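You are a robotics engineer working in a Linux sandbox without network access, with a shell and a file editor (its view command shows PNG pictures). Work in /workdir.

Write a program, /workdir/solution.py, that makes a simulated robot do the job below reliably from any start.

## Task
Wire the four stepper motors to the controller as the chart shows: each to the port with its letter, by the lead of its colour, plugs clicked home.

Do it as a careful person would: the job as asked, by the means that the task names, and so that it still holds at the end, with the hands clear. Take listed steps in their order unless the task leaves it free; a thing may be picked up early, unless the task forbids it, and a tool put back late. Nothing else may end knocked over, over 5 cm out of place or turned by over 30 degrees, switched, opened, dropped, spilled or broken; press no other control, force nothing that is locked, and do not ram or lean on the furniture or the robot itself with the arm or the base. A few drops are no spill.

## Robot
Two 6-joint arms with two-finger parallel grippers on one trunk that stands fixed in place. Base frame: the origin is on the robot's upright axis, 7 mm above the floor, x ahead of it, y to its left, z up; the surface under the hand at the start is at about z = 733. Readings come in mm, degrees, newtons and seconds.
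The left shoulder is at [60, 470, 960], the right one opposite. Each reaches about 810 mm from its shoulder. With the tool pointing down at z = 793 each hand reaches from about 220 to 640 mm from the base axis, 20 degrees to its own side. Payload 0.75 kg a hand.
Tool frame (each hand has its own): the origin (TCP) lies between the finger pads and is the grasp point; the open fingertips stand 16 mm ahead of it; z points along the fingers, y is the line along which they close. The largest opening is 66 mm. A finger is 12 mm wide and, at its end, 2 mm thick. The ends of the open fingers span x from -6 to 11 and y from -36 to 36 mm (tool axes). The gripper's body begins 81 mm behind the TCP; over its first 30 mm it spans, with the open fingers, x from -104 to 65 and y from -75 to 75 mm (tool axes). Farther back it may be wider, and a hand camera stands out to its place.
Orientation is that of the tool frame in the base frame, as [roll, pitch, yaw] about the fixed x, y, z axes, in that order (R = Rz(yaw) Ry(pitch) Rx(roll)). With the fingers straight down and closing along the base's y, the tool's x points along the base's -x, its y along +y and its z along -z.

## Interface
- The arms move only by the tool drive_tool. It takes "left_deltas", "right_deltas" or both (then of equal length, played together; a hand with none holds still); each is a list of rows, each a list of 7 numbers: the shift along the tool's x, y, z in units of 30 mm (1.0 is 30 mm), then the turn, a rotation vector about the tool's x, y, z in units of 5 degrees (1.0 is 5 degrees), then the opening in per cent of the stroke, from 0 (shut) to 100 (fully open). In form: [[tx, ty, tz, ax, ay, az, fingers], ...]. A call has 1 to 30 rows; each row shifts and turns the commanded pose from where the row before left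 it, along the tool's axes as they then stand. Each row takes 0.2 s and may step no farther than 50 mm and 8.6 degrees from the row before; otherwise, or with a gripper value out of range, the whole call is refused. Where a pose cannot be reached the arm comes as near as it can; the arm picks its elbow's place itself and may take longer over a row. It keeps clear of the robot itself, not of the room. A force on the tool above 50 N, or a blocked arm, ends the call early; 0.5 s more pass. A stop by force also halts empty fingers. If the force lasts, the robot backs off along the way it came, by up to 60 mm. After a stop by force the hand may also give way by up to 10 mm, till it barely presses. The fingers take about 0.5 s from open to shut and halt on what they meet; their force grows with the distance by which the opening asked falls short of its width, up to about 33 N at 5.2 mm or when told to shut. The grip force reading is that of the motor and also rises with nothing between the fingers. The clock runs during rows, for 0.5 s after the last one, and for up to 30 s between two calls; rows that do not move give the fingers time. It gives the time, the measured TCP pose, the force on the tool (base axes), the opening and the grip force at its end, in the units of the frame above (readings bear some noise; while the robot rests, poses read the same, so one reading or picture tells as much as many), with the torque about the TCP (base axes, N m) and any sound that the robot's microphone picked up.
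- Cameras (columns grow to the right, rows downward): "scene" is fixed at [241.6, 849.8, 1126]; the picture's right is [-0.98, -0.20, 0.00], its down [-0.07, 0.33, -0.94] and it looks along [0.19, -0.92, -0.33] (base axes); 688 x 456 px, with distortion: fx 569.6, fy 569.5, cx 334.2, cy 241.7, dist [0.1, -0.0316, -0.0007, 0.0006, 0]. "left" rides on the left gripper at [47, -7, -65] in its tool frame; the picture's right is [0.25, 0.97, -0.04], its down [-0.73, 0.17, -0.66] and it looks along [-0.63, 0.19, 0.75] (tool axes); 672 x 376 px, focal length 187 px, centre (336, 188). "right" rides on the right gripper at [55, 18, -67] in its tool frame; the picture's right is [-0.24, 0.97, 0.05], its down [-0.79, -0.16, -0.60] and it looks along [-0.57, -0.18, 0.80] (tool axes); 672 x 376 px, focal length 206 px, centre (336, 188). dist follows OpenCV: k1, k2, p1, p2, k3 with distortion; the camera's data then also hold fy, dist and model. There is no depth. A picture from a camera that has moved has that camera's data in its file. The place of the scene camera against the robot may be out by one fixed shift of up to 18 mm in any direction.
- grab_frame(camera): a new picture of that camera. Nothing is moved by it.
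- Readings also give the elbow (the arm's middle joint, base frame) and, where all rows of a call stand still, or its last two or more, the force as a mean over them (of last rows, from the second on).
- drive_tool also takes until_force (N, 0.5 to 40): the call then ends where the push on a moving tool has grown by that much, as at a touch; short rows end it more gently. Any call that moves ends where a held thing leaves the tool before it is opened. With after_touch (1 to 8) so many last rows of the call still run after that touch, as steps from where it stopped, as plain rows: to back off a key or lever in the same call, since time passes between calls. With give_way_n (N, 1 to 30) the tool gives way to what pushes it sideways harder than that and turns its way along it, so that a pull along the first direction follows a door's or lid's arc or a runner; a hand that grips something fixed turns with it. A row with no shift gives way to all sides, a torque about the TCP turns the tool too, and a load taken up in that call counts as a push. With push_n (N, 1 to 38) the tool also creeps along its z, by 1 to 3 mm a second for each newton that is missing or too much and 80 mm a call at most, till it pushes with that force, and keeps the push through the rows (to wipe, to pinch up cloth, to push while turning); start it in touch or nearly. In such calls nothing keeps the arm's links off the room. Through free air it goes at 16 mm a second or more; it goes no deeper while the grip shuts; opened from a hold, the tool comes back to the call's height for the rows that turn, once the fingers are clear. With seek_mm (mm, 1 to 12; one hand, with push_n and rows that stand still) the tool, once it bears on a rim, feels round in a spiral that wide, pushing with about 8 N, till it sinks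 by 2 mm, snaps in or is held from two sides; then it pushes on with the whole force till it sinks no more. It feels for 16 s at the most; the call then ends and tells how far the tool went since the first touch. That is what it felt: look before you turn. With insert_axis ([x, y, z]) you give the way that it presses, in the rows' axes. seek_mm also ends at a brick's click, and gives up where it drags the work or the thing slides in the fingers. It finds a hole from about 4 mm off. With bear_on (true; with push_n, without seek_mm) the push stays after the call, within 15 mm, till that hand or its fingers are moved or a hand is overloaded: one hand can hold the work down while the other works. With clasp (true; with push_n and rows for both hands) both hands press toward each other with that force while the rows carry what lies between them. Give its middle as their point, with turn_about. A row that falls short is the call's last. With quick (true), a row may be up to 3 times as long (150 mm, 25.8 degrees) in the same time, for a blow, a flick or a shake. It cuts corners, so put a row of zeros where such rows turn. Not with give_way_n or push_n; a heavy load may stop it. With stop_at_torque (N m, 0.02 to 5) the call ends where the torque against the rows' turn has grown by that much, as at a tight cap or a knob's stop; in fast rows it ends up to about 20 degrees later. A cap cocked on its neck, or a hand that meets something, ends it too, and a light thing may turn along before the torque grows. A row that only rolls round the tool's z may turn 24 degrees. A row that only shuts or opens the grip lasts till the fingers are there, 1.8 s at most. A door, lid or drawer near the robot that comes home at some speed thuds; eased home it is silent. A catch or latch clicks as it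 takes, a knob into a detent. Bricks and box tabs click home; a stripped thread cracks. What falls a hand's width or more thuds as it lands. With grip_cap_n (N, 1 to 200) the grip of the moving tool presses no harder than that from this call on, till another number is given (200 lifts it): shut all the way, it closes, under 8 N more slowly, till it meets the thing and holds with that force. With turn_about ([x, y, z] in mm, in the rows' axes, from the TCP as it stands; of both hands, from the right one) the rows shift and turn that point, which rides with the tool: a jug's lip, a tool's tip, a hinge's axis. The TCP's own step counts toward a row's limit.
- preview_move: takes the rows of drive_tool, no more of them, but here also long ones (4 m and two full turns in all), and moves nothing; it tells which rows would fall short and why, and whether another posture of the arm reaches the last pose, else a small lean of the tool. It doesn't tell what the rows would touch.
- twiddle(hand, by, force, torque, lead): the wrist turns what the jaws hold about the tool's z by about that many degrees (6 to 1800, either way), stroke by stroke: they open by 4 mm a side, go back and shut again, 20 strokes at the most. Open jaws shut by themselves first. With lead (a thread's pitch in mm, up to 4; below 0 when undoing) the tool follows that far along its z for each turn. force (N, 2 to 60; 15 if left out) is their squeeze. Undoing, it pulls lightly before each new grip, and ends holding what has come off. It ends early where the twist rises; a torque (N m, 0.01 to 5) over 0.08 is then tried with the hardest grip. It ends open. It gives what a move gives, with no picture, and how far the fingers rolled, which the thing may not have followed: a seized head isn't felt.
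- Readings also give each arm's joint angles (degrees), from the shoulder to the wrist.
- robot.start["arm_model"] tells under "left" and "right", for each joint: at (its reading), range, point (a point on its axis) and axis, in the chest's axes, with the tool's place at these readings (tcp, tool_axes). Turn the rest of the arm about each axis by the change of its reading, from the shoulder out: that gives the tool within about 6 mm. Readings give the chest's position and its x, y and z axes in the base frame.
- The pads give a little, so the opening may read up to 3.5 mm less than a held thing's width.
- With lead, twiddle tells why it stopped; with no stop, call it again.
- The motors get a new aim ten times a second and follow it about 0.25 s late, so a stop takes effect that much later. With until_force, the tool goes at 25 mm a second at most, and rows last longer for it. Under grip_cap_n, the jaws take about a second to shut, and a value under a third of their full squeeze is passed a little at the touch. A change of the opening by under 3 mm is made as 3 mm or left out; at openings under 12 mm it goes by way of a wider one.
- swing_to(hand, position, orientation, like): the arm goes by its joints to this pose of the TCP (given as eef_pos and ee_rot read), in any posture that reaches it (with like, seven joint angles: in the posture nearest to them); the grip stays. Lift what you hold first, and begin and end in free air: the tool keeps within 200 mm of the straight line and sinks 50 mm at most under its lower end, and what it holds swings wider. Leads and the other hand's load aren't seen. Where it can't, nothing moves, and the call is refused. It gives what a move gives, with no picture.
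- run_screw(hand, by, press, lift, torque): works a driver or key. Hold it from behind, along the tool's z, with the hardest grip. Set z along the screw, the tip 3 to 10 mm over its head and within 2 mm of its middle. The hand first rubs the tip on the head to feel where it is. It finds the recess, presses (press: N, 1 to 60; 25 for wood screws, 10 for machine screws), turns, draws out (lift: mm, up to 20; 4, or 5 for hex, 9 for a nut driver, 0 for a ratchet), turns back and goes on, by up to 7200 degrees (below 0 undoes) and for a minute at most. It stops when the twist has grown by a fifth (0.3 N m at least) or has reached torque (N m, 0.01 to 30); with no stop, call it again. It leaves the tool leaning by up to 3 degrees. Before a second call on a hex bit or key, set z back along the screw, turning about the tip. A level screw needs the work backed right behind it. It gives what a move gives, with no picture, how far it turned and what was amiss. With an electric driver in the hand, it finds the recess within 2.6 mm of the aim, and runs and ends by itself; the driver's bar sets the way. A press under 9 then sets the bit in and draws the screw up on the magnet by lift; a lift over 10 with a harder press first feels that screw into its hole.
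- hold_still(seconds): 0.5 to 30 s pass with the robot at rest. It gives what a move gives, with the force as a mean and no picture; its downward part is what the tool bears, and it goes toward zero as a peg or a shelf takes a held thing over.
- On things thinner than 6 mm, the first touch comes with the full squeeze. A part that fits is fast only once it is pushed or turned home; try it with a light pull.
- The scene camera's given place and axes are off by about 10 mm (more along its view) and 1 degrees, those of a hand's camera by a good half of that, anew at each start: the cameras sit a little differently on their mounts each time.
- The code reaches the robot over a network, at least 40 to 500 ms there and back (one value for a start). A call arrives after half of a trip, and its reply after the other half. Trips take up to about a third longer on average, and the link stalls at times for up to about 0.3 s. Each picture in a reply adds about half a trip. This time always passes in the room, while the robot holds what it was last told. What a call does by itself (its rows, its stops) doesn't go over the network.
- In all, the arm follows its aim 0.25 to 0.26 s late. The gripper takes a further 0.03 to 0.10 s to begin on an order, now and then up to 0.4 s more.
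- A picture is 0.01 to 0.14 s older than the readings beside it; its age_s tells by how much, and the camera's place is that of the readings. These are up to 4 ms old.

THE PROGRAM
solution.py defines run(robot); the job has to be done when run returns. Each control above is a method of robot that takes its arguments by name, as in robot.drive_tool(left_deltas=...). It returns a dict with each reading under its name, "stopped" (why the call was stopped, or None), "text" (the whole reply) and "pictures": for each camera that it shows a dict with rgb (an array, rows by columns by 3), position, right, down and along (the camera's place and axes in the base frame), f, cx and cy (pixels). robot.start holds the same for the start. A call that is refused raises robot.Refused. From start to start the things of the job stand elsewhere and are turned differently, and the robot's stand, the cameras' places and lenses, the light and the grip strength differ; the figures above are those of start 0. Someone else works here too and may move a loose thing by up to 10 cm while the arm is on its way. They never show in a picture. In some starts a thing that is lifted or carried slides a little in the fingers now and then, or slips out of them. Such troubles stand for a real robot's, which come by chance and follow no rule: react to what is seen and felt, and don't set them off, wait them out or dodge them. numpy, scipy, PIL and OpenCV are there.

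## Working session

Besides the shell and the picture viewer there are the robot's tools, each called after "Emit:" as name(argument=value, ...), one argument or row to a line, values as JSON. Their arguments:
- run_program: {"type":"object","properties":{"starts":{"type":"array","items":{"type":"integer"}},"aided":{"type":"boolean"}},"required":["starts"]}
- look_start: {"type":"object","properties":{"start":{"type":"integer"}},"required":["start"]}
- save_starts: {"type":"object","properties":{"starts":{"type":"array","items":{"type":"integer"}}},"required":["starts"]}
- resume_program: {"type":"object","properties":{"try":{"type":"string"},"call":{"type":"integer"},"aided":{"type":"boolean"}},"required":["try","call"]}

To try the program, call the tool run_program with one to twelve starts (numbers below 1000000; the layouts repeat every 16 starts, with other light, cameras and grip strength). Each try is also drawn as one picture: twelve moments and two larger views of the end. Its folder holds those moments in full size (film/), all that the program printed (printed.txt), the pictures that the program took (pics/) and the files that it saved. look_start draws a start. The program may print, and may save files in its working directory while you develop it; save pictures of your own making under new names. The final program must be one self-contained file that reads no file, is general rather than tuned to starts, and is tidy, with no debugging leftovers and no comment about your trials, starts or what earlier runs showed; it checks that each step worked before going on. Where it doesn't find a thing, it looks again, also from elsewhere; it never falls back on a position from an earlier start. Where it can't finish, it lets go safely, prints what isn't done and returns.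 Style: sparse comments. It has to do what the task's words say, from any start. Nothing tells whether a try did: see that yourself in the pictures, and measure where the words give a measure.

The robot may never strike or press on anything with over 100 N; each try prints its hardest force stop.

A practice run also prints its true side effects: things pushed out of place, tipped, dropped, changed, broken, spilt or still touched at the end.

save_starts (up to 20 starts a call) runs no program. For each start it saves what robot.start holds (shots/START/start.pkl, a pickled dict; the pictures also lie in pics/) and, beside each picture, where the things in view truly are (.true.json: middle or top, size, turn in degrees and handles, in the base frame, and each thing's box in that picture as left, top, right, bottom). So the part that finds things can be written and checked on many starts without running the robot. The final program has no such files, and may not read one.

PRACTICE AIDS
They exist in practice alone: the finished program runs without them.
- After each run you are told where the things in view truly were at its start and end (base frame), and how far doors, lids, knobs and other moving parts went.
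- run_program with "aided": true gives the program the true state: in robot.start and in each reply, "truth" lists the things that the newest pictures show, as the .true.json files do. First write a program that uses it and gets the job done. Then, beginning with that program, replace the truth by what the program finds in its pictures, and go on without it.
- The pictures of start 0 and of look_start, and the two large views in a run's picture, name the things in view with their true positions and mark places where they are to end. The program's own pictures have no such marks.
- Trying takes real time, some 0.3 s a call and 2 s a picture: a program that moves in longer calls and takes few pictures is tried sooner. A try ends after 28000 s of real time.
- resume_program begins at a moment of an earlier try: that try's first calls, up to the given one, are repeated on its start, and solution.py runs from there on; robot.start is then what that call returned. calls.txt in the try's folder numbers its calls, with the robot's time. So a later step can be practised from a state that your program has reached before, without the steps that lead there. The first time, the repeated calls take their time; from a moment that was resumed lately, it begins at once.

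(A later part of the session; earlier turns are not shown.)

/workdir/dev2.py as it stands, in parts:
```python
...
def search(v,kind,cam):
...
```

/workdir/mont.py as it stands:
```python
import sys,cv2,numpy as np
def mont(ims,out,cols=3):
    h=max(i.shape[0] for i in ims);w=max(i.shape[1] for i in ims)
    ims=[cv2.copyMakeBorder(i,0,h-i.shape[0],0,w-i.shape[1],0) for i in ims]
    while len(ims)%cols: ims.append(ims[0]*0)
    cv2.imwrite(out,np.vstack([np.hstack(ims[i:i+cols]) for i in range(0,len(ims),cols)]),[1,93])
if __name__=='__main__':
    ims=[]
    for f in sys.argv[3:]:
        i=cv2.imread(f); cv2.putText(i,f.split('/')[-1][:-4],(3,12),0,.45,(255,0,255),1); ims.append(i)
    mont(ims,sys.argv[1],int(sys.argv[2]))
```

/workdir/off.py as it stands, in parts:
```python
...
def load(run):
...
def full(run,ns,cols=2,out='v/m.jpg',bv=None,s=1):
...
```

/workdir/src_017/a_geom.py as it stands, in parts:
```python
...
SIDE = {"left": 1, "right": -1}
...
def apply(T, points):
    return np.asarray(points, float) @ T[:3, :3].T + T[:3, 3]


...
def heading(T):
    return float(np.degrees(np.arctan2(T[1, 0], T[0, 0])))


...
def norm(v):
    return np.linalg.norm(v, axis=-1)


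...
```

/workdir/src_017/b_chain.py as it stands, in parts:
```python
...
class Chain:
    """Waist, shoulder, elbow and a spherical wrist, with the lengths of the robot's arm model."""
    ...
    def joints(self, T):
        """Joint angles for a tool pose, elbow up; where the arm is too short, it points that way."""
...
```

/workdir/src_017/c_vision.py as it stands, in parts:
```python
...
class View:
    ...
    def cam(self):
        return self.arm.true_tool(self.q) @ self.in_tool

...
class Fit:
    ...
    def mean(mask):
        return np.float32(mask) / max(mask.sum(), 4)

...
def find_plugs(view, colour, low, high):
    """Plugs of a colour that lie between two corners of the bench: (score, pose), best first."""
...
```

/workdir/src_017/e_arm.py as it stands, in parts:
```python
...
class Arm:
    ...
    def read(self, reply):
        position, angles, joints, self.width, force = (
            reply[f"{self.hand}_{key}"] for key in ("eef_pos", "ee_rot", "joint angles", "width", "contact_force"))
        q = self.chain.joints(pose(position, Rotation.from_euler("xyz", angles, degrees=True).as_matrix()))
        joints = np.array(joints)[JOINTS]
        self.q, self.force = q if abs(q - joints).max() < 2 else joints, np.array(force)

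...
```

```bash
cd /workdir && cat > t21.py << 'EOF'
from off import *
am,out=pickle.load(open('runs/019_start8/prev.pkl','rb')); ch=Chain(am['left'],[0,0,960])
R=[];OK=[]
PT=np.array([(x,s*y,z) for x,y,z in ((-110,23,-105),(-30,62,-81),(30,62,-81),(-30,62,-150),(30,62,-150),(2,36,16),(72,30,-56),(72,30,-110)) for s in (1,-1)])
for poses,t in out:
    m=re.search(r'row (\d+): (.*?);',t)
    k=int(m[1])-1 if m else 30
    if m and 'body' in m[2] and k>2: R.append(poses[k])
    OK+=poses[2:k]
def F(L): return np.array([ch.joints(T)[2] for T in L]),np.array([apply(T,PT) for T in L])
FR,FO=F(R),F(OK)
res=[]
for q2,X0,Z0,rr,zz in itertools.product((157,159,161,165),(172,176,180,184),(850,865,880,895),(95,105,115,125),(0,.2,.4)):
    def bad(f):
        q,p=f; return (q>q2)|((p[...,0]<X0)&(p[...,2]<Z0)).any(1)|(norm((p-ch.shoulder)[...,:2])<rr-zz*np.clip(p[...,2]-880,0,100)).any(1)
    res.append(((~bad(FR)).sum(),round(bad(FO).mean(),3),q2,X0,Z0,rr,zz))
res.sort()
seen={}
for r in res: seen.setdefault(r[0],[]).append(r)
for k in sorted(seen)[:8]: print(seen[k][:3])
print([r for r in res if r[-1]==0][:5])
EOF
python3 t21.py | sed 's/np.int64//g; s/np.float64//g'; sed -n 1,250p src/c_vision.py
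```

```text
[((0), (0.221), 161, 184, 880, 125, 0.2), ((0), (0.221), 165, 184, 880, 125, 0.2), ((0), (0.222), 159, 184, 880, 125, 0.2)]
[((1), (0.19), 161, 184, 880, 125, 0.4), ((1), (0.19), 165, 184, 880, 125, 0.4), ((1), (0.191), 159, 184, 880, 125, 0.4)]
[((2), (0.17), 161, 184, 880, 115, 0.4), ((2), (0.17), 165, 184, 880, 115, 0.4), ((2), (0.172), 159, 184, 880, 115, 0.4)]
[((3), (0.165), 157, 184, 895, 105, 0.4), ((3), (0.168), 165, 184, 865, 125, 0.2), ((3), (0.169), 159, 184, 865, 125, 0.2)]
[((4), (0.132), 161, 184, 865, 125, 0.4), ((4), (0.132), 165, 184, 865, 125, 0.4), ((4), (0.133), 159, 184, 865, 125, 0.4)]
[((5), (0.153), 165, 184, 880, 105, 0.4), ((5), (0.154), 161, 184, 880, 105, 0.4), ((5), (0.156), 159, 184, 880, 105, 0.4)]
[((6), (0.151), 157, 180, 895, 105, 0.4), ((6), (0.152), 157, 184, 895, 95, 0.4), ((6), (0.16), 161, 184, 850, 125, 0.2)]
[((7), (0.124), 161, 184, 850, 125, 0.4), ((7), (0.124), 165, 184, 850, 125, 0.4), ((7), (0.125), 159, 184, 850, 125, 0.4)]
[((0), (0.258), 159, 184, 880, 125, 0), ((0), (0.258), 161, 184, 880, 125, 0), ((0), (0.258), 165, 184, 880, 125, 0), ((0), (0.259), 157, 184, 880, 125, 0), ((0), (0.264), 159, 184, 895, 125, 0)]

# ---------------------------------------------------------------- pictures

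COLOURS = ("red", "yellow", "green", "blue")
TIP_Z, TIP_X = 16.0, (-1.6, 8.3)


def ramp(x, low, high):
    return np.clip((x - low) / (high - low), 0, 1)


def sample(image, uv, mode=cv2.INTER_LINEAR):
    uv = np.asarray(uv, np.float32)
    return cv2.remap(image, uv[..., 0], uv[..., 1], mode)


def fill_hull(image, uv, value):
    hull = cv2.convexHull(np.round(np.clip(uv, -3000, 3000) * 8).astype(np.int32))
    cv2.fillConvexPoly(image, hull, value, shift=3)


def finger_sections(width, side):
    """Corners of a finger's cross-sections in the tool frame, from the tip back."""
    sections = [(TIP_Z, TIP_X, (0, 1.7)), (-32, (-19, 19), (4.5, 23)), (-50, (-27, 28), (6, 36)),
                (-81, (-27, 28), (8, 40))]
    return [np.array([(x, side * (width / 2 + y), z) for x in xs for y in ys]) for z, xs, ys in sections]


class View:
    """A hand camera's picture, with the arm's readings and the colour maps made from it."""

    def __init__(self, picture, arm):
        self.rgb = np.asarray(picture["rgb"], np.float32)
        self.f, self.centre = picture["f"], np.array([picture["cx"], picture["cy"]]) - 0.5
        axes = np.array([picture["right"], picture["down"], picture["along"]]).T
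        self.arm, self.q, self.width = arm, arm.q, arm.width
        self.mount = inv(arm.chain.tool(self.q)) @ pose(picture["position"], Rotation.from_matrix(axes).as_matrix())
        self.maps = {}

    @property
    def cam(self):
        return self.arm.true_tool(self.q) @ self.in_tool

    @property
    def in_tool(self):
        return self.mount @ step(self.arm.error[-6:])

    def pixels(self, points):
        uv = points[..., :2] / np.maximum(points[..., 2:], 2) * self.f + self.centre
        return np.clip(uv, -5000, 5000)

    def on_plane(self, uv, z):
        """Where the rays of these pixels meet a level plane; far away if they don't."""
        cam = self.cam
        rays = np.concatenate([(uv - self.centre) / self.f, np.ones_like(uv[..., :1])], -1) @ cam[:3, :3].T
        return cam[:3, 3] + rays * (z - cam[2, 3]) / np.minimum(rays[..., 2:], -1e-3)

    def at(self, name, points):
        """A map's values at a grid of points in the room."""
        return sample(self[name], self.pixels(apply(inv(self.cam), points)))

    def __getitem__(self, name):
        if name not in self.maps:
            self.maps[name] = np.asarray(self.make(name), np.float32)
        return self.maps[name]

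    def make(self, name):
        r, g, b = cv2.split(self.rgb)
        if name == "grey":
            return (r + g + b) / 3
        if name == "pale":
            return np.minimum(np.minimum(r, g), b)
        if name == "clear":
            mask = np.ones(r.shape, np.uint8)
            for side in (1, -1):
                uv = [self.pixels(apply(inv(self.in_tool), s)) for s in finger_sections(self.width, side)]
                for near, far in zip(uv, uv[1:]):
                    fill_hull(mask, np.r_[near, far], 0)
            return cv2.erode(mask, np.ones((5, 5), np.uint8))
        if name == "tint":
            logs = np.log(cv2.GaussianBlur(self.rgb, (0, 0), 0.7) + 6)
            return logs[..., [0, 2]] - logs[..., [1]]
        if name == "mat tint":
            uv = np.stack(np.meshgrid(np.arange(0.0, r.shape[1], 4), np.arange(0.0, r.shape[0], 4)), -1)
            tint = self["tint"][::4, ::4]
            mat = self.arm.bench.on_mat(self.on_plane(uv, self.arm.bench.height)) & (self["clear"][::4, ::4] > 0)
            mat &= (tint[..., 0] < -0.1) & (self["grey"][::4, ::4] > 20)
            if mat.sum() > 300:
                self.arm.mat_tint = np.median(tint[mat], 0)
            return self.arm.mat_tint
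        u, v = cv2.split(self["tint"])
        mu, mv = self["mat tint"]
        if name.endswith(" edge"):
            return {"red": r - g, "yellow": (r + g) / 2 - b, "blue": b - np.maximum(g, r),
                    "green": g - np.maximum(r * np.exp(-mu), b * np.exp(-mv))}[name[:-5]]
        lit = ramp(np.maximum(np.maximum(r, g), b), 15, 30)
        if name == "red":
            return lit * ramp(u, 0.4, 0.7) * ramp(v, -0.9, -0.6) * ramp(v, 0.6, 0.4)
        if name == "yellow":
            return lit * ramp(v - mv / 2, -0.3, -0.6) * ramp(u, -0.2, -0.03) * ramp(u, 0.65, 0.45)
        if name == "blue":
            return lit * ramp(v - mv / 2, 0.2, 0.45) * ramp(u, 0.0, -0.2)
        if name == "green":
            return lit * ramp(np.minimum(0.75 * (mu - u), 1.3 * (mv - v)), 0.1, 0.26)
        if name == "white":
            return ramp(np.hypot(u + 0.02, v - mv / 4), 0.28, 0.16) * self["pale"]
        if name == "flat":
            mat = lit * ramp(np.hypot(0.8 * (u - mu + 0.02), v - mv), 0.17, 0.11)
            shade = np.percentile(np.r_[self["grey"][mat * self["clear"] > 0.9], 100], 70)
            return np.max([mat * ramp(self["grey"], 1.5 * shade, 1.25 * shade), *(self[c] for c in COLOURS)], 0)
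        raise KeyError(name)


# ---------------------------------------------------------------- fitting outlines

def panel(x, half, low, high, sense=1):
    """Edges (start, end, way to the bright side) of an upright rectangle."""
    points = np.array([(x, half, high), (x, -half, high), (x, -half, low), (x, half, low)], float)
    return [(a, b, sense * (points.mean(0) - (a + b) / 2)) for a, b in zip(points, np.roll(points, -1, 0))]


def silhouette(box, eye, radius=0.0):
    """Edges of a bright, rounded box's outline, keyed by the two faces (axis, end) that meet there."""
    box = np.add(box, [[radius], [-radius]])
    seen = np.array([eye < box[0], eye > box[1]])
    edges = {}
    for (i, j), a, b in itertools.product(((0, 1), (0, 2), (1, 2)), (0, 1), (0, 1)):
        if seen[a, i] != seen[b, j]:
            ends = box.copy()
            ends[:, i], ends[:, j] = box[a, i], box[b, j]
            inward, across = box.mean(0) - ends.mean(0), np.cross(ends[1] - ends[0], ends[0] - eye)
            edges[i, a, j, b] = (*(ends - radius * np.sign(across @ inward) * across / norm(across)), inward)
    return edges


class Shape:
    """A rigid thing, made of like units at fixed anchors; a unit's size may vary."""
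    anchors = np.zeros((1, 3))
    solids = ()
    behind_fingers = True
    spacing = 4

    def edges(self, eye):
        """Pairs of a map's name and the unit's edges that show in it."""
        raise NotImplementedError

    def boxes(self, size):
        return [anchor + size * np.array(box) for anchor in self.anchors for box in self.solids]

    def probes(self, view, T, size):
        """Visible points along the edges: anchor, offset from it, pixel, normal and map name."""
        eye = inv(T)[:3, 3]
        rows = [(anchor, edge, name) for anchor in self.anchors
                for name, edges in self.edges((eye - anchor) / size) for edge in edges]
        anchor, edge, name = (np.array(column) for column in zip(*rows))
        ends = view.pixels(apply(T, anchor[:, None] + size * edge[:, :2]))
        length = np.maximum(norm(ends[:, 0] - ends[:, 1]), 3)
        count = np.clip((length - 3) / self.spacing, 1, 14).astype(int)
        t = np.concatenate([0.5 + ((np.arange(n) + 0.5) / n - 0.5) * (1 - 3 / px) for n, px in zip(count, length)])
        anchor, edge, name = (np.repeat(column, count, 0) for column in (anchor, edge, name))
        along = edge[:, 1] - edge[:, 0]
        offset = edge[:, 0] + t[:, None] * along
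        points = anchor + size * offset
        uv = view.pixels(apply(T, points))
        normal = (view.pixels(apply(T, points + 0.01 * along)) - uv)[:, ::-1] * [1, -1]
        bright = view.pixels(apply(T, points + 0.01 * edge[:, 2])) - uv
        normal *= (np.sign((bright * normal).sum(1)) / (norm(normal) + 1e-12))[:, None]
        seen = (apply(T, points)[:, 2] > 15) & (uv > 5).all(1) & (uv < 2 * view.centre - 5).all(1)
        seen &= ~hidden(eye, points, self.boxes(size))
        if self.behind_fingers:
            seen &= sample(view["clear"], uv[None])[0] > 0.9
        return anchor[seen], offset[seen], uv[seen], normal[seen], name[seen]


class Fingers(Shape):
    behind_fingers = False

    def __init__(self, width):
        self.half = width / 2

    def edges(self, eye):
        edges = []
        for s in (1, -1):
            back, front = (TIP_X[0], s * (self.half - 0.1), TIP_Z), (TIP_X[1], s * (self.half - 0.1), TIP_Z)
            outer = (TIP_X[1], s * (self.half + 1.6), TIP_Z)
            edges += [(back, front, EZ), (back, (-20, s * (self.half + 5), -35), -EX),
                      (front, outer, EZ), (outer, (14.4, s * (self.half + 15.5), -15), EX)]
        return [("grey", edges)]


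class Row(Shape):
    """Four sockets; the origin lies between them on their face, x into them, z up."""

    def __init__(self):
        self.taken = set()

    def boxes(self, size):
        plugs = [self.port(k, size) + size * np.array(box) for k in self.taken for box in PlugShape.solids]
        return super().boxes(size) + [box + [[-1], [1]] for box in plugs]


class Controller(Row):
    name, pitch, tag_x, tag_z = "controller", 45.0, 0.0, 24.0
    solids = (((1, -93, -30), (90, 93, 39)),)

    def port(self, k, size):
        return EY * (1.5 - k) * self.pitch * size

    def edges(self, eye):
        one = panel(0, 7.3, -4.25, 4.25, -1) + panel(0, 12.25, -9.55, 9.55) + panel(0.05, 12.2, 14.2, 33.75)
        edges = [(a + self.port(k, 1), b + self.port(k, 1), c) for k in range(4) for a, b, c in one]
        return [("grey", edges + [((1.3, 80, -30.1), (1.3, -80, -30.1), -EZ)])]


class Motors(Row):
    name, pitch, tag_x, tag_z = "motors", 65.0, 12.9, 20.5
    anchors = np.outer(1.5 - np.arange(4), EY) * pitch
    socket = ((0, -13.15, -9.65), (12.95, 13.15, 9.65))
    solids = (socket, ((14, -17.4, -12), (55, 17.4, 37.8)), ((17, -21, -12), (55, 21, 37.8)),
              ((24, -10, 38), (44, 10, 64)))

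    def port(self, k, size):
        return self.anchors[k]

    def edges(self, eye):
        edges = [e for key, e in silhouette(self.socket, eye).items() if key != (0, 1, 2, 1)]
        edges += panel(0, 7.2, -4.05, 4.05, -1) + panel(self.tag_x, 12.4, 10.7, 30)[1::2]
        edges.append(((12.95, 17.4, 38.3), (12.95, -17.4, 38.3), EX))
        for screw in itertools.product((18.75, 49.75), (15.5, -15.5), (38.3,)):
            for out, along in ((EX, EY), (EY, EX), (-EX, EY), (-EY, EX)):
                edges.append((screw + 2.05 * out - along / 2, screw + 2.05 * out + along / 2, out))
        return [("pale", edges)]


class PlugShape(Shape):
    """Origin where the white nose leaves the body, x along the nose."""
    body = ((-26, -8.7, -6.6), (0, 8.7, 6.6))
    nose = ((0, -6.5, -3.6), (9, 6.5, 3.6))
    collar = ((-34, -4, -4), (-26, 4, 4))
    solids = (body, nose, collar)
    spacing = 2.5

    def __init__(self, colour, seated):
        self.colour, self.seated = colour, seated

    def edges(self, eye):
        nose = [edge for key, edge in silhouette(self.nose, eye, 0.4).items() if key[:2] != (0, 0) and not self.seated]
        return [(self.colour + " edge", silhouette(self.body, eye, 1.45).values()), ("pale", nose)]

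    def boxes(self, size):
```

```bash
cd /workdir && cat > t21.py << 'EOF'
from off import *
am,out=pickle.load(open('runs/019_start8/prev.pkl','rb')); ch=Chain(am['left'],[0,0,960])
R=[];OK=[]
for poses,t in out:
    m=re.search(r'row (\d+): (.*?);',t)
    k=int(m[1])-1 if m else 30
    if m and 'body' in m[2] and k>2: R.append(poses[k])
    OK+=poses[max(2,k-8):k]
R=np.array(R);OK=np.array(OK)
def gap(Ts,x):
    tx,ty,tz,bx,by,bz,b2x,b2y,b2z,cx,cy,cz,X0,Z0,rr,zz,z1=x
    PT=np.array([(x,s*y,z) for x,y,z in ((tx,ty,tz),(-bx,by,bz),(bx,by,bz),(-b2x,b2y,b2z),(b2x,b2y,b2z),(cx,cy,cz)) for s in (1,-1)])
    p=np.einsum('nij,kj->nki',Ts[:,:3,:3],PT)+Ts[:,None,:3,3]
    return np.minimum(np.maximum(p[...,0]-X0,p[...,2]-Z0),norm((p-ch.shoulder)[...,:2])-rr+zz/100*np.clip(p[...,2]-z1,0,200)).min(1)
def cost(x):
    a,b=gap(R,x),gap(OK,x); return 3*np.clip(a+2,0,20).sum()+(b<0).sum()
x=np.array([-110,23,-105,30,72,-85,30,62,-150,72,30,-70,172,875,115,30,880.]);rng=np.random.default_rng(0);c=cost(x)
print(c,(gap(R,x)>0).sum(),(gap(OK,x)<0).sum()/len(R))
for n in range(6000):
    y=x+np.round(rng.normal(size=len(x))*4)*(rng.random(len(x))<.25); d=cost(y)
    if d<c: x,c=y,d
print(x,c,(gap(R,x)>0).sum(),(gap(OK,x)<0).sum()/len(R))
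low=R[:,2,3]<800; print(np.percentile(gap(R[low],x),[0,10,50,90,100]),np.percentile(gap(R[~low],x),[0,10,50,90,100]))
EOF
python3 t21.py; sed -n 250,490p src/c_vision.py
```

```text
1450.89300675138 30 2.530232558139535
[ -97.   13. -115.   32.   52.  -73.   43.   71. -137.    6.   41.   -6.  186.  875.  119.   74.  893.] 268.9488010812536 1 1.1441860465116278
[-23.59 -18.94  -7.14  -2.7    0.25] [-29.08 -19.77 -13.6   -4.97  -0.8 ]
    def boxes(self, size):
        return [box + [[cut], [-cut]] for box, cut in zip(super().boxes(size), (0.8, 0.4, 0))]


def find_edges(view, uv, normal, names, reach):
    """The nearest strong rise along each normal: its pixel, and a weight that is 0 where there is none."""
    s = np.arange(-reach - 1, reach + 1.01, 0.5)
    profile = np.zeros((len(uv), len(s)))
    for name in set(names):
        k = names == name
        line, across = uv[k, None] + s[:, None] * normal[k, None], normal[k, None, ::-1] * [1, -1]
        profile[k] = sum(sample(view[name], line + d * across, cv2.INTER_CUBIC) for d in (-1, 0, 1)) / 3
    slope, s = profile[:, 2:] - profile[:, :-2], s[2:-2]
    mid = slope[:, 1:-1]
    score = np.where((mid >= slope[:, 2:]) & (mid > slope[:, :-2]), mid, 0) * np.exp(-0.5 * (s / reach) ** 2)
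    i, k = np.arange(len(uv)), score.argmax(1)
    a, b, c = slope[i, k], slope[i, k + 1], slope[i, k + 2]
    offset = s[k] + 0.25 * np.clip((a - c) / np.minimum(a - 2 * b + c, -1e-6), -1, 1)
    return uv + offset[:, None] * normal, np.minimum(b / 15, 1) * (score[i, k] > 3)


class Fit:
    """A shape's pose in the camera's frame and its size, refined on the edges in one or more pictures.

    spread gives how far the first guess may be out: mm (3), degrees (3) in the shape's axes, and size.
    """

    def __init__(self, pairs, T, size, spread, reaches=(4, 3, 2, 1.5)):
        x, prior = np.zeros(8), 1 / np.r_[spread, 0.2] ** 2
        self.T, self.size, self.count, self.share = T, size, 0, 0.0
        for reach in reaches:
            found = []
            for view, shape in pairs:
                anchor, offset, uv, normal, names = shape.probes(view, T @ step(x), size + x[6])
                if len(uv) > 8:
                    found.append((view, anchor, offset, normal, *find_edges(view, uv, normal, names, reach)))
            if not found:
                return
            strength = np.concatenate([f[-1] for f in found])

            def misfit(x):
                return x[7] + np.concatenate([((v.pixels(apply(T @ step(x), a + (size + x[6]) * o)) - uv) * n).sum(1)
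                                              for v, a, o, n, uv, _ in found])

            for _ in range(3):
                r, J = jacobian(misfit, x)
                weight = 4 * strength / (1 + (r / (0.3 * reach)) ** 2)
                information = J.T @ (J * weight[:, None])
                x = x - np.linalg.solve(information + np.diag(prior), J.T @ (weight * r) + prior * x)
        self.T, self.size = T @ step(x), size + x[6]
        self.count = int(((np.abs(misfit(x)) < 0.8) & (strength > 0)).sum())
        self.share = self.count / len(r)
        self.covariance = np.linalg.inv(information + np.diag([1e-4] * 6 + [1, prior[7]]))[:7, :7]
        self.found, self.bias = found, x[7]  #dbg


def slide(view, shape, T, size, reach):
    """Turns the line of sight to a shape until its outline lies best on the picture's edges."""
    _, _, uv, normal, names = shape.probes(view, T, size)
    if len(uv) < 20:
        return T
    image = np.sqrt(cv2.GaussianBlur(view[names[0]], (0, 0), 1.2))
    slopes = np.dstack([cv2.Sobel(image, -1, 1, 0), cv2.Sobel(image, -1, 0, 1)])
    shifts = np.array(list(itertools.product(np.arange(-reach, reach + 1, 1.5), repeat=2)))
    score = np.clip((sample(slopes, uv + shifts[:, None]) * normal).sum(2), -6, 6).sum(1)
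    a, b = (np.r_[(uv.mean(0) + d - view.centre) / view.f, 1] for d in (0, shifts[score.argmax()]))
    return pose(R=turn(np.degrees(np.cross(a, b)) / (a @ b))) @ T


def match(image, template):
    a, b = template.shape[0] // 2, template.shape[1] // 2
    grain = np.random.default_rng(0).normal(0, 0.5, image.shape).astype(np.float32)
    return np.pad(cv2.matchTemplate(np.sqrt(image) + grain, template.astype(np.float32), cv2.TM_CCOEFF_NORMED),
                  ((a, a), (b, b)))


def upright_grid(x, ys, zs):
    return np.stack(np.broadcast_arrays(x, ys[None], zs[:, None]), -1)


def search_row(view, shape):
    """Finds four evenly spaced sockets with tags over them, anywhere ahead of the robot."""
    mm = 1.5
    ys, zs = np.arange(450, -450, -mm), np.arange(880, 680, -mm)
    Y, Z = np.meshgrid(np.arange(-9, 10) * mm, np.arange(-7, 8) * mm)

    def block(w, h):
        return ramp(abs(Y), w + mm / 2, w - mm / 2) * ramp(abs(Z), h + mm / 2, h - mm / 2)

    rows = []
    for x in range(460, 700, 20):
        socket = match(view.at("pale", upright_grid(x, ys, zs)), block(12.2, 9.3) - block(7, 4))
        tag = match(view.at("pale", upright_grid(x + shape.tag_x, ys, zs + shape.tag_z)),
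                    block(12, 9.5) - 0.4 * block(6, 7))
        score = 0.6 * socket + 0.4 * cv2.dilate(tag, np.ones((3, 3)))
        peaks = np.argwhere((score == cv2.dilate(score, np.ones((11, 11)))) & (score > 0.35))
        peaks = sorted(sorted(peaks, key=lambda p: -score[tuple(p)])[:9], key=lambda p: p[1])
        for four in itertools.combinations(peaks, 4):
            r, c = np.array(four).T
            gaps = np.diff(four, axis=0) * mm
            rise, run = gaps.mean(0) / shape.pitch
            bend = norm(gaps[0] - 2 * gaps[1] + gaps[2]) + abs(gaps[0, 0] - gaps[2, 0])
            if abs(run - 1) < 0.15 and abs(rise) < 0.25 and bend < 8:
                rows.append((score[r, c].mean() - 0.01 * bend, np.c_[[x] * 4, ys[c], zs[r]]))
    fits = []
    ports = np.array([shape.port(k, 1) for k in range(4)])
    for _, points in sorted(rows, key=lambda row: -row[0])[:3]:
        uv, T, x = view.pixels(apply(inv(view.cam), points)), inv(view.cam) @ pose(points.mean(0)), np.zeros(6)
        for _ in range(6):
            r, J = jacobian(lambda x: np.r_[(view.pixels(apply(T @ step(x), ports)) - uv).ravel(), x[3:] / 4], x)
            x = x - np.linalg.lstsq(J, r, rcond=None)[0]
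        fits.append(Fit([(view, shape)], T @ step(x), 1.0, [30] * 3 + [6] * 3 + [0.04]))
    return max(fits, key=lambda fit: fit.share, default=None)


# ---------------------------------------------------------------- reading

STROKES = {"X": [[(-1, -1), (1, 1)], [(-1, 1), (1, -1)]],
           "Y": [[(-1, -1), (0, 0.1), (1, -1)], [(0, 0.1), (0, 1)]],
           "Z": [[(-0.85, -1), (0.85, -1), (-0.9, 1), (0.9, 1)]],
           "E": [[(0.85, -1), (-0.75, -1), (-0.75, 1), (0.9, 1)], [(-0.75, 0), (0.75, 0)]]}


def letter_scores(view, centre, height):
    """How well each letter of about this height fits on the upright face at a pose."""
    span = np.arange(22, -23, -1) * height / 20
    patch = view.at("grey", apply(centre, upright_grid(0, span, span)))
    scores = []
    for strokes in STROKES.values():
        best = -1
        for tall, wide in itertools.product((7.5, 8.5, 9.5), (0.7, 0.85)):
            sheet = np.full((96, 96), 255, np.uint8)
            cv2.polylines(sheet, [np.int32(np.round(48 + 4 * tall * np.multiply(s, (wide, 1)))) for s in strokes],
                          False, 0, 12)
            template = cv2.GaussianBlur(cv2.resize(sheet, (24, 24), interpolation=cv2.INTER_AREA), (0, 0), 1.0)
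            best = max(best, cv2.matchTemplate(patch, np.float32(template), cv2.TM_CCOEFF_NORMED)[5:-5, 5:-5].max())
        scores.append(best)
    return scores


def read_letters(scores):
    """The order of the four letters that fits four places best, or None if that isn't clear."""
    scores = np.array(scores)
    ranked = sorted(((scores[range(4), order].sum(), order) for order in itertools.permutations(range(4))))
    (second, _), (best, order) = ranked[-2:]
    note("letters", [list(STROKES)[k] for k in order], best, best - second)  #dbg
    return [list(STROKES)[k] for k in order] if best > 2.4 and best - second > 0.15 else None


def read_chart(view, wall):
    """Maps each lead's colour to the letters at the controller's and the motor's end of its bar."""
    mm = 2.0
    ys, zs = np.arange(220, -220, -mm), np.arange(400, 90, -mm)
    grid = apply(wall, upright_grid(0, ys, zs))
    ends = [[], []]
    for colour in COLOURS:
        mask = cv2.morphologyEx(np.uint8(view.at(colour, grid) > 0.4), cv2.MORPH_OPEN, np.ones((5, 5), np.uint8))
        r, c = np.nonzero(mask)
        length = np.ptp(c) * mm if len(c) else 0
        if length < 120:
            return None
        for scores, tip, out in zip(ends, (c.min(), c.max()), (1, -1)):
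            place = (0, ys[tip] + out * 0.145 * length, zs[r[abs(c - tip) < 8]].mean())
            scores.append(letter_scores(view, wall @ pose(place), 0.145 * length))
    ports, motors = read_letters(ends[0]), read_letters(ends[1])
    return ports and motors and dict(zip(COLOURS, zip(ports, motors)))


# ---------------------------------------------------------------- finding plugs

def level_grid(xs, ys, z):
    return np.stack(np.broadcast_arrays(xs[None], ys[:, None], z), -1)


def plug_stencils(eye, yaw, size, mm, n):
    """Weights for the colour map and the white map of a lying plug, as cast from eye on its mid plane."""
    T = level((0, 0, 0), yaw) @ pose(EX * 13 * size)
    masks = []
    for box in PlugShape.solids:
        points = apply(T, corners(*box) * size)
        masks.append(np.zeros((n, n), np.uint8))
        fill_hull(masks[-1], (eye + (points - eye) * eye[2] / (eye[2] - points[:, 2:]))[:, :2] / mm + n // 2, 1)
    body, nose, collar = (m > 0 for m in masks)
    if apply(inv(T), eye)[0] > 0:
        body &= ~nose
    nose, collar = nose & ~body, collar & ~body
    ring = (cv2.dilate(masks[0], np.ones((7, 7), np.uint8)) > 0) & ~body

    def mean(mask):
        return np.float32(mask) / max(mask.sum(), 4)

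    return np.float32(mean(body) - 0.8 * mean(ring)), np.float32(mean(nose) - mean(collar))


def find_plugs(view, colour, low, high):
    """Plugs of a colour that lie between two corners of the bench: (score, pose), best first."""
    bench, mm, n, slack = view.arm.bench, 1.5, 57, 8
    z, pad = bench.height + 7 * bench.size, n // 2 + slack
    xs, ys = (np.arange(a - pad * mm, b + pad * mm, mm) for a, b in zip(low[:2], high[:2]))
    grid = level_grid(xs, ys, z)
    tinted, white = view.at(colour, grid), view.at("white", grid)
    thickness = cv2.GaussianBlur(cv2.distanceTransform(np.uint8(tinted > 0.5), cv2.DIST_L2, 5), (0, 0), 1.5) * mm
    peaks = np.argwhere((thickness == cv2.dilate(thickness, np.ones((21, 21)))) & (thickness > 4.5))
    peaks = [p for p in peaks if (p >= pad).all() and (p < np.array(tinted.shape) - pad).all()]
    plugs = []
    for r, c in sorted(peaks, key=lambda p: -thickness[tuple(p)])[:6]:
        window = np.s_[r - pad:r + pad + 1, c - pad:c + pad + 1]
        grey = view.at("grey", grid[window])
        shade = np.percentile(grey[tinted[window] > 0.5], 75) * (0.72 if colour == "yellow" else 1)
        bright = np.float32(ramp(white[window], 1.1 * shade, 1.8 * shade) - 0.5 * ramp(grey, 0.8 * shade, 0.5 * shade))
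        eye, options = view.cam[:3, 3] - grid[r, c], []
        for yaw in range(-180, 180, 8):
            body, nose = plug_stencils(eye, yaw, bench.size, mm, n)
            score = (cv2.matchTemplate(tinted[window], body, cv2.TM_CCORR)
                     + 0.4 * cv2.matchTemplate(bright, nose, cv2.TM_CCORR))
            _, top, _, (dc, dr) = cv2.minMaxLoc(score)
            options.append((top, yaw, r + dr - slack, c + dc - slack))
        top, yaw, r, c = max(options)
        if top > 0.6:
            plugs.append((top, level(grid[r, c], yaw) @ pose(EX * 13 * bench.size)))
    return sorted(plugs, key=lambda plug: -plug[0])


def fit_plug(view, colour, guesses, spread, seated=False):
    """A plug's pose in the room, refined from the best of these guesses; None if it isn't there."""
    size, shape, fits = view.arm.bench.size, PlugShape(colour, seated), []
    for guess in guesses:
        fit = Fit([(view, shape)], inv(view.cam) @ guess, size, [*spread, 1e-4], (6, 4, 3, 2, 1.5))
        core = apply(view.cam @ fit.T, level_grid(np.arange(-22.0, -3), np.arange(-5.0, 6), 0) * size)
        area = max(view.at("clear", core).sum(), core[..., 0].size / 2)
        filled = sum(view.at(c, core).sum() / area * (1 if c == colour else -1) for c in COLOURS)
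        note("  plug", fit.count, fit.share, filled, unstep(inv(guess) @ view.cam @ fit.T))  #dbg
        if filled > 0.5 and (seated or fit.share > 0.55) or filled > -0.1 and fit.share > 0.85 and fit.count > 20:
            fits.append(fit)
    best = max(fits, key=lambda fit: fit.share + 0.15 * (fit is fits[0]), default=None)
    LOG["views"][-1].setdefault("plugs", []).append((colour, guesses[0], spread, view.cam @ (best or fit).T, view.arm.bench.x.copy()))  #dbg
    return best and view.cam @ best.T
```

```bash
cd /workdir && python3 - << 'EOF'
from off import *
b,V=load('runs/018_start6')
for v in V:
    if 517<=v.n<=536:
        eye=v.cam[:3,3]
        print(v.n,v.arm.hand,eye.round(),[(round(s,2),P[:3,3].round(),round(heading(P))) for s,P in find_plugs(v,'yellow',eye-300,eye+300)])
full('runs/018_start6',[518,520,524,323,345,361],cols=2,bv=(b,V))
EOF
awk '{split($2,a,"#"); if (a[2]>=361 && a[2]<=381) print}' runs/018_start6/notes.txt | cut -c1-200 | grep -v "  plug"
```

```text
520 left [509. 173. 882.] [(0.95, array([483., 145., 740.]), 28)]
523 left [ 403.  107. 1000.] [(0.93, array([484., 146., 740.]), 36)]
525 left [532. 279. 997.] [(0.89, array([483., 147., 740.]), 36)]
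527 left [ 384.  309. 1004.] [(0.92, array([483., 145., 740.]), 28), (0.9, array([327., 547., 740.]), -76)]
529 left [383. 425. 997.] [(1.06, array([323., 539., 740.]), -44), (0.81, array([456., 136., 740.]), -156), (0.81, array([459., 135., 740.]), -140)]
532 right [401. -99. 995.] [(1.08, array([479., 142., 740.]), 44)]
534 right [ 532. -268.  995.] [(1.27, array([ 511., -293.,  740.]), -12)]
536 right [ 382. -301.  997.] []
 598.2 #361 WORK red lead to X of the controller [440.75 144.53 739.97] 62.03 PLUG left 40
 610.2 #370 width 12.51 clearance 5.5
 626.6 #381 WORK red lead to X of the controller [469.1  191.76 739.97] 48.62 PLUG left 40
```

View /workdir/v/m.jpg

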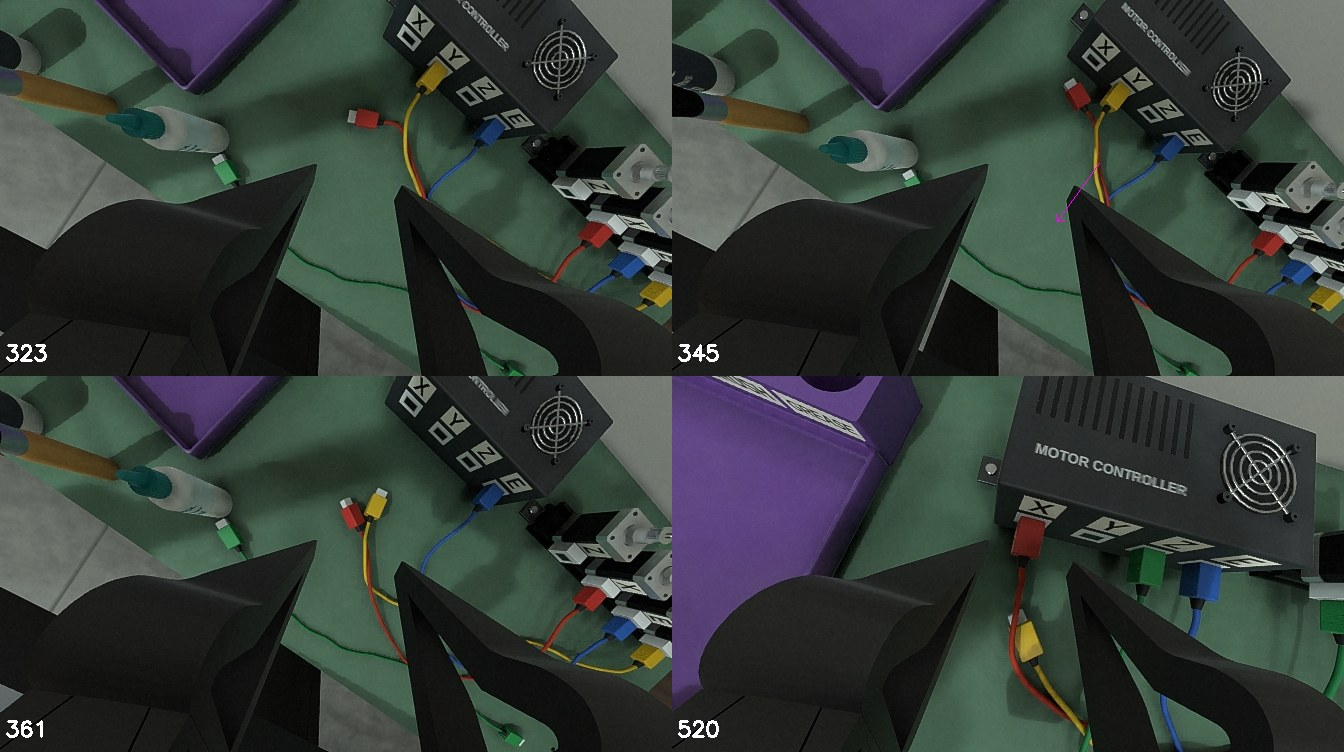

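```bash
cd /workdir && cat > t22.py << 'EOF'
from off import *
run=sys.argv[1]; a,c=map(int,sys.argv[2].split('-')); col=sys.argv[3]
L=pickle.load(open('runs/'+run+'/log.pkl','rb'))
for m in L['moves']:
    if a<=m['n']<=c:
        print(m['n'],m['hand'],m['aim'][:3,3].round(),round(m['width'],1),[(np.round(t['centre']).tolist(),round(t['yaw']+90),round(t['tilt'])) for t in m['truth'] if t['name'].startswith(col)])
EOF
python3 t22.py 018_start6 330-345 red; python3 - << 'EOF'
from off import *
full('runs/018_start6',[529,534],cols=2,out='v/a.jpg')
import re
n=open('runs/018_start5/notes.txt').read(); print('\n'.join(l[:150] for l in n.split('\n') if 'WORK' in l or 'drag' in l))
ns=[int(x) for x in re.findall(r'#(\d+) WORK red lead to X of the motors',n)]
full('runs/018_start5',[ns[0],ns[4]],cols=2,out='v/b.jpg')
cv2.imwrite('v/m.jpg',np.vstack([cv2.imread('v/a.jpg'),cv2.imread('v/b.jpg')]))
EOF
```

```text
330 left [477. 130. 764.] 26.6 [([473.0, 136.0, 742.0], 112, 87), ([514.0, -164.0, 765.0], -4, 89)]
331 left [472. 134. 754.] 26.6 [([473.0, 136.0, 742.0], 112, 87), ([514.0, -164.0, 765.0], -4, 89)]
332 left [473. 135. 748.] 27.0 [([473.0, 136.0, 742.0], 112, 87), ([514.0, -164.0, 765.0], -4, 89)]
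333 left [472. 135. 746.] 27.0 [([473.0, 136.0, 742.0], 112, 87), ([514.0, -164.0, 765.0], -4, 89)]
334 left [473. 135. 744.] 27.0 [([473.0, 136.0, 742.0], 112, 87), ([514.0, -164.0, 765.0], -4, 89)]
335 left [473. 135. 744.] 16.3 [([468.0, 133.0, 742.0], 116, 88), ([514.0, -164.0, 765.0], -4, 89)]
336 left [481. 116. 798.] 16.3 [([478.0, 123.0, 785.0], 117, 88), ([514.0, -164.0, 765.0], -4, 89)]
337 left [453. 151. 808.] 16.3 [([455.0, 154.0, 788.0], 59, 88), ([514.0, -164.0, 765.0], -4, 89)]
338 left [460. 162. 808.] 16.3 [([461.0, 163.0, 788.0], 59, 87), ([514.0, -164.0, 765.0], -4, 89)]
339 left [457. 166. 761.] 16.3 [([460.0, 165.0, 753.0], 59, 88), ([514.0, -164.0, 765.0], -4, 89)]
340 left [464. 160. 756.] 16.3 [([463.0, 163.0, 746.0], 59, 87), ([514.0, -164.0, 765.0], -4, 89)]
341 left [464. 160. 756.] 27.4 [([465.0, 162.0, 744.0], 87, 82), ([514.0, -164.0, 765.0], -4, 89)]
342 left [464. 150. 816.] 27.4 [([520.0, 138.0, 743.0], 68, 82), ([514.0, -164.0, 765.0], -4, 89)]
343 left [461. 152. 902.] 44.4 [([525.0, 135.0, 743.0], 65, 82), ([514.0, -164.0, 765.0], -4, 90)]
344 left [402. 154. 895.] 44.4 [([525.0, 135.0, 743.0], 65, 82), ([514.0, -164.0, 765.0], -4, 90)]
 137.5 #64 WORK red lead to X of the motors [ 556.81 -303.9   749.16] -102.17 DRAG None None
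 143.4 #66 WORK red lead to X of the motors [ 557.06 -303.94  749.16] -102.03 DRAG None None
 148.6 #68 WORK red lead to X of the motors [ 557.06 -304.04  749.16] -101.83 DRAG False False
 150.8 #70 WORK red lead to X of the motors [ 556.86 -304.05  749.16] -102.24 DRAG None None
 161.9 #73 WORK red lead to X of the controller [516.87 182.22 749.16] 64.48 PLUG left 40
 230.5 #120 WORK blue lead to E of the controller [412.95 303.88 749.16] 81.66 PLUG left 40
 290.9 #158 WORK blue lead to E of the motors [ 527.69 -235.19  749.16] -44.49 PLUG right 40
 345.9 #196 WORK green lead to Z of the controller [374.5  256.85 749.16] 35.66 PLUG left 40
 398.4 #233 WORK green lead to Z of the motors [ 337.21 -252.88  749.16] -75.9 PLUG right 40
 450.0 #269 WORK yellow lead to Y of the motors [ 358.74 -296.77  749.16] -108.79 PLUG right 40
 506.3 #306 WORK yellow lead to Y of the controller [343.71 178.04 749.16] 107.86 PLUG left 40
 567.5 #344 WORK red lead to X of the motors [ 544.26 -232.23  749.16] -83.12 DRAG None None
 567.5 #344 drag 74.73 [ 524.84 -160.24  744.16] [ 420.92 -100.24  744.16] right
 595.4 #362 WORK red lead to X of the motors [ 501.94 -203.42  749.16] -84.58 DRAG None None
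 595.4 #362 drag 54.87 [ 496.98 -149.01  744.16] [ 445.02 -119.01  744.16] right
 632.8 #380 WORK red lead to X of the motors [ 454.94 -183.24  749.16] -95.85 PLUG right 28
```

View /workdir/v/m.jpg

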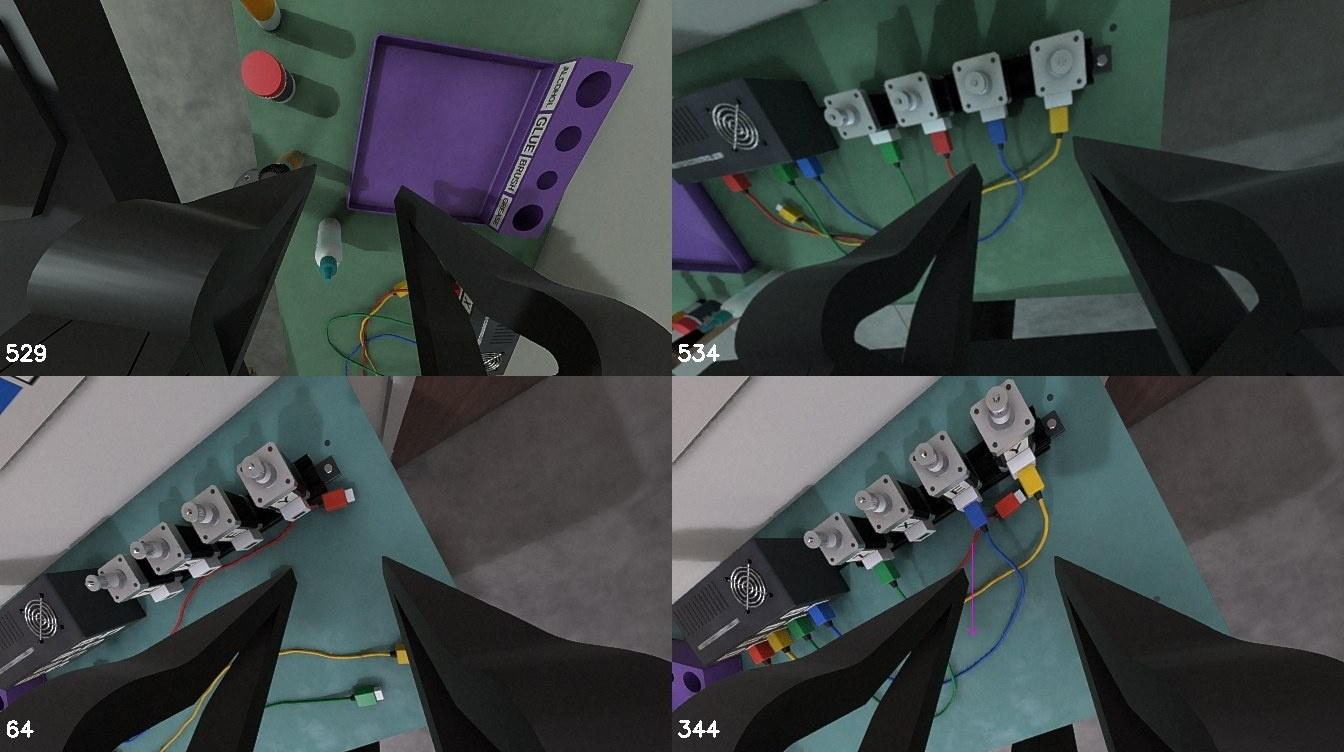

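```bash
cd /workdir && cat edit.py && cat > t21.py << 'EOF'
from off import *
am,out=pickle.load(open('runs/019_start8/prev.pkl','rb')); ch=Chain(am['left'],[0,0,960])
R=[];OK=[]
for poses,t in out:
    m=re.search(r'row (\d+): (.*?);',t)
    k=int(m[1])-1 if m else 30
    if m and 'body' in m[2] and k>2: R.append(poses[k]); OK.append(poses[k-1])
OUT=np.array([(x, side * y, z) for x, y, z in ((-100, 15, -112), (-32, 53, -74), (32, 53, -74), (-42, 71, -137), (42, 71, -137), (5, 36, 0)) for side in (1, -1)])
def gap(T,sh=ch.shoulder):
    p=apply(T,OUT)
    return np.maximum(p[:,0]-182,p[:,2]-873).min(),(norm((p-sh)[:,:2])-117+.65*np.maximum(p[:,2]-893,0)).min()
G=np.array([gap(T) for T in R]); G0=np.array([gap(T) for T in OK])
for k in (0,1):
    m=G.argmin(1)==k; print(k,m.sum(),np.percentile(G[m,k],[0,10,50,90,97,100]),np.percentile(G0[m,k],[0,10,50,90,97,100]))
for run in sorted(glob.glob('runs/01[678]*')):
    L=pickle.load(open(run+'/log.pkl','rb')); 
    g=np.array([gap(m['aim'],np.array([60,470*SIDE[m['hand']],960])) for m in L['moves']])
    print(run,g.min(0).round(),[(m['n'],x.round().tolist()) for m,x in zip(L['moves'],g) if x.min()<4][:6])
EOF
python3 t21.py; cat t15.py; python3 t15.py 018_start5 64
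```

```text
import re
def sub(f,a,b):
    s=open(f).read(); assert s.count(a)==1,(f,a,s.count(a)); open(f,'w').write(s.replace(a,b))
def func(f,name,new,indent='    '):
    s=open(f).read(); m=re.search(r'^%sdef %s\(.*?(?=^\n?%s(def |# ----|@)|^\n*\S|\Z)'%(indent,name,indent),s,re.S|re.M) if indent else re.search(r'^def %s\(.*?(?=^\n\n\S|\Z)'%name,s,re.S|re.M)
    assert m,name; open(f,'w').write(s[:m.start()]+new.strip('\n')+'\n'*bool(new.strip())+s[m.end():])
0 102 [-23.33 -15.14  -4.49   0.27   2.57   7.8 ] [-23.33  -9.08   2.5    9.35  10.5   17.57]
1 113 [-39.11 -22.84 -13.12  -6.    -2.06  -0.09] [-29.12 -13.11  -3.21   3.69   7.72   9.89]
runs/016_start0 [-1. 99.] [(983, [-1.0, 341.0])]
runs/016_start2 [-10.  45.] [(415, [1.0, 161.0]), (416, [-8.0, 155.0]), (417, [-10.0, 155.0]), (418, [-10.0, 155.0]), (549, [2.0, 121.0]), (550, [-7.0, 121.0])]
runs/017_start1 [ 20. 108.] []
runs/017_start12 [ 25. 126.] []
runs/017_start3 [ -4. 114.] [(292, [1.0, 291.0]), (303, [-4.0, 345.0]), (307, [3.0, 367.0]), (308, [-0.0, 361.0]), (309, [1.0, 366.0]), (310, [1.0, 366.0])]
runs/017_start4 [ 5. 36.] []
runs/018_start11 [21. 40.] []
runs/018_start5 [ 16. 147.] []
runs/018_start6 [ 20. -22.] [(538, [58.0, -22.0]), (539, [58.0, -22.0]), (540, [58.0, -22.0]), (541, [58.0, -22.0]), (542, [58.0, -22.0]), (543, [58.0, -22.0])]
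runs/018_start7 [ 28. 139.] []
runs/018_start8 [ -8. -26.] [(369, [-8.0, 324.0]), (377, [2.0, 339.0]), (378, [1.0, 338.0]), (379, [1.0, 338.0]), (381, [-3.0, 322.0]), (407, [12.0, -24.0])]
runs/018_start9 [  6. 147.] []
from off import *
run=sys.argv[1]; jbv=offline_job(run); ims=[]
for n in map(int,sys.argv[2:]):
    j,b,V,e=job_at(run,n,jbv); print(n,e,e.place[:3,3],heading(e.place))
    for arm in j.arms:
        print(' ',arm.hand,'plug',[(int(arm.reaches(e.place@inv(H))),int(j.ground.clear([e.place@inv(H)],j.hand))) for H in PLUGGING_HOLDS],'move',[(int(arm.reaches(e.place@inv(H))),int(j.ground.clear([e.place@inv(H)],j.hand))) for H in MOVING_HOLDS])
    R=list(itertools.islice(j.resting_places(e),12)); print('  rest',[(P[:2,3].round().tolist(),round(heading(P))) for P in R])
    ims.append(draw_ground(j,e,R[:1]))
cv2.imwrite('v/m.jpg',np.vstack(ims[:2]))Traceback (most recent call last):
  File "/workdir/t15.py", line 2, in <module>
    run=sys.argv[1]; jbv=offline_job(run); ims=[]
                         ~~~~~~~~~~~^^^^^
  File "/workdir/off.py", line 41, in offline_job
    b,V=load(run); j=Job.__new__(Job); j.bench=b; j.arms=[]; j.hand=hand_points(OPEN); j.ends=[]; j.arm=None
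        ~~~~^^^^^
  File "/workdir/off.py", line 30, in load
    L=pickle.load(open(run+'/log.pkl','rb')); b=Bench(); A={h:FakeArm(h,L['model'][h],b) for h in HANDS}; V=[]
                  ~~~~^^^^^^^^^^^^^^^^^^^^^
FileNotFoundError: [Errno 2] No such file or directory: '018_start5/log.pkl'
```

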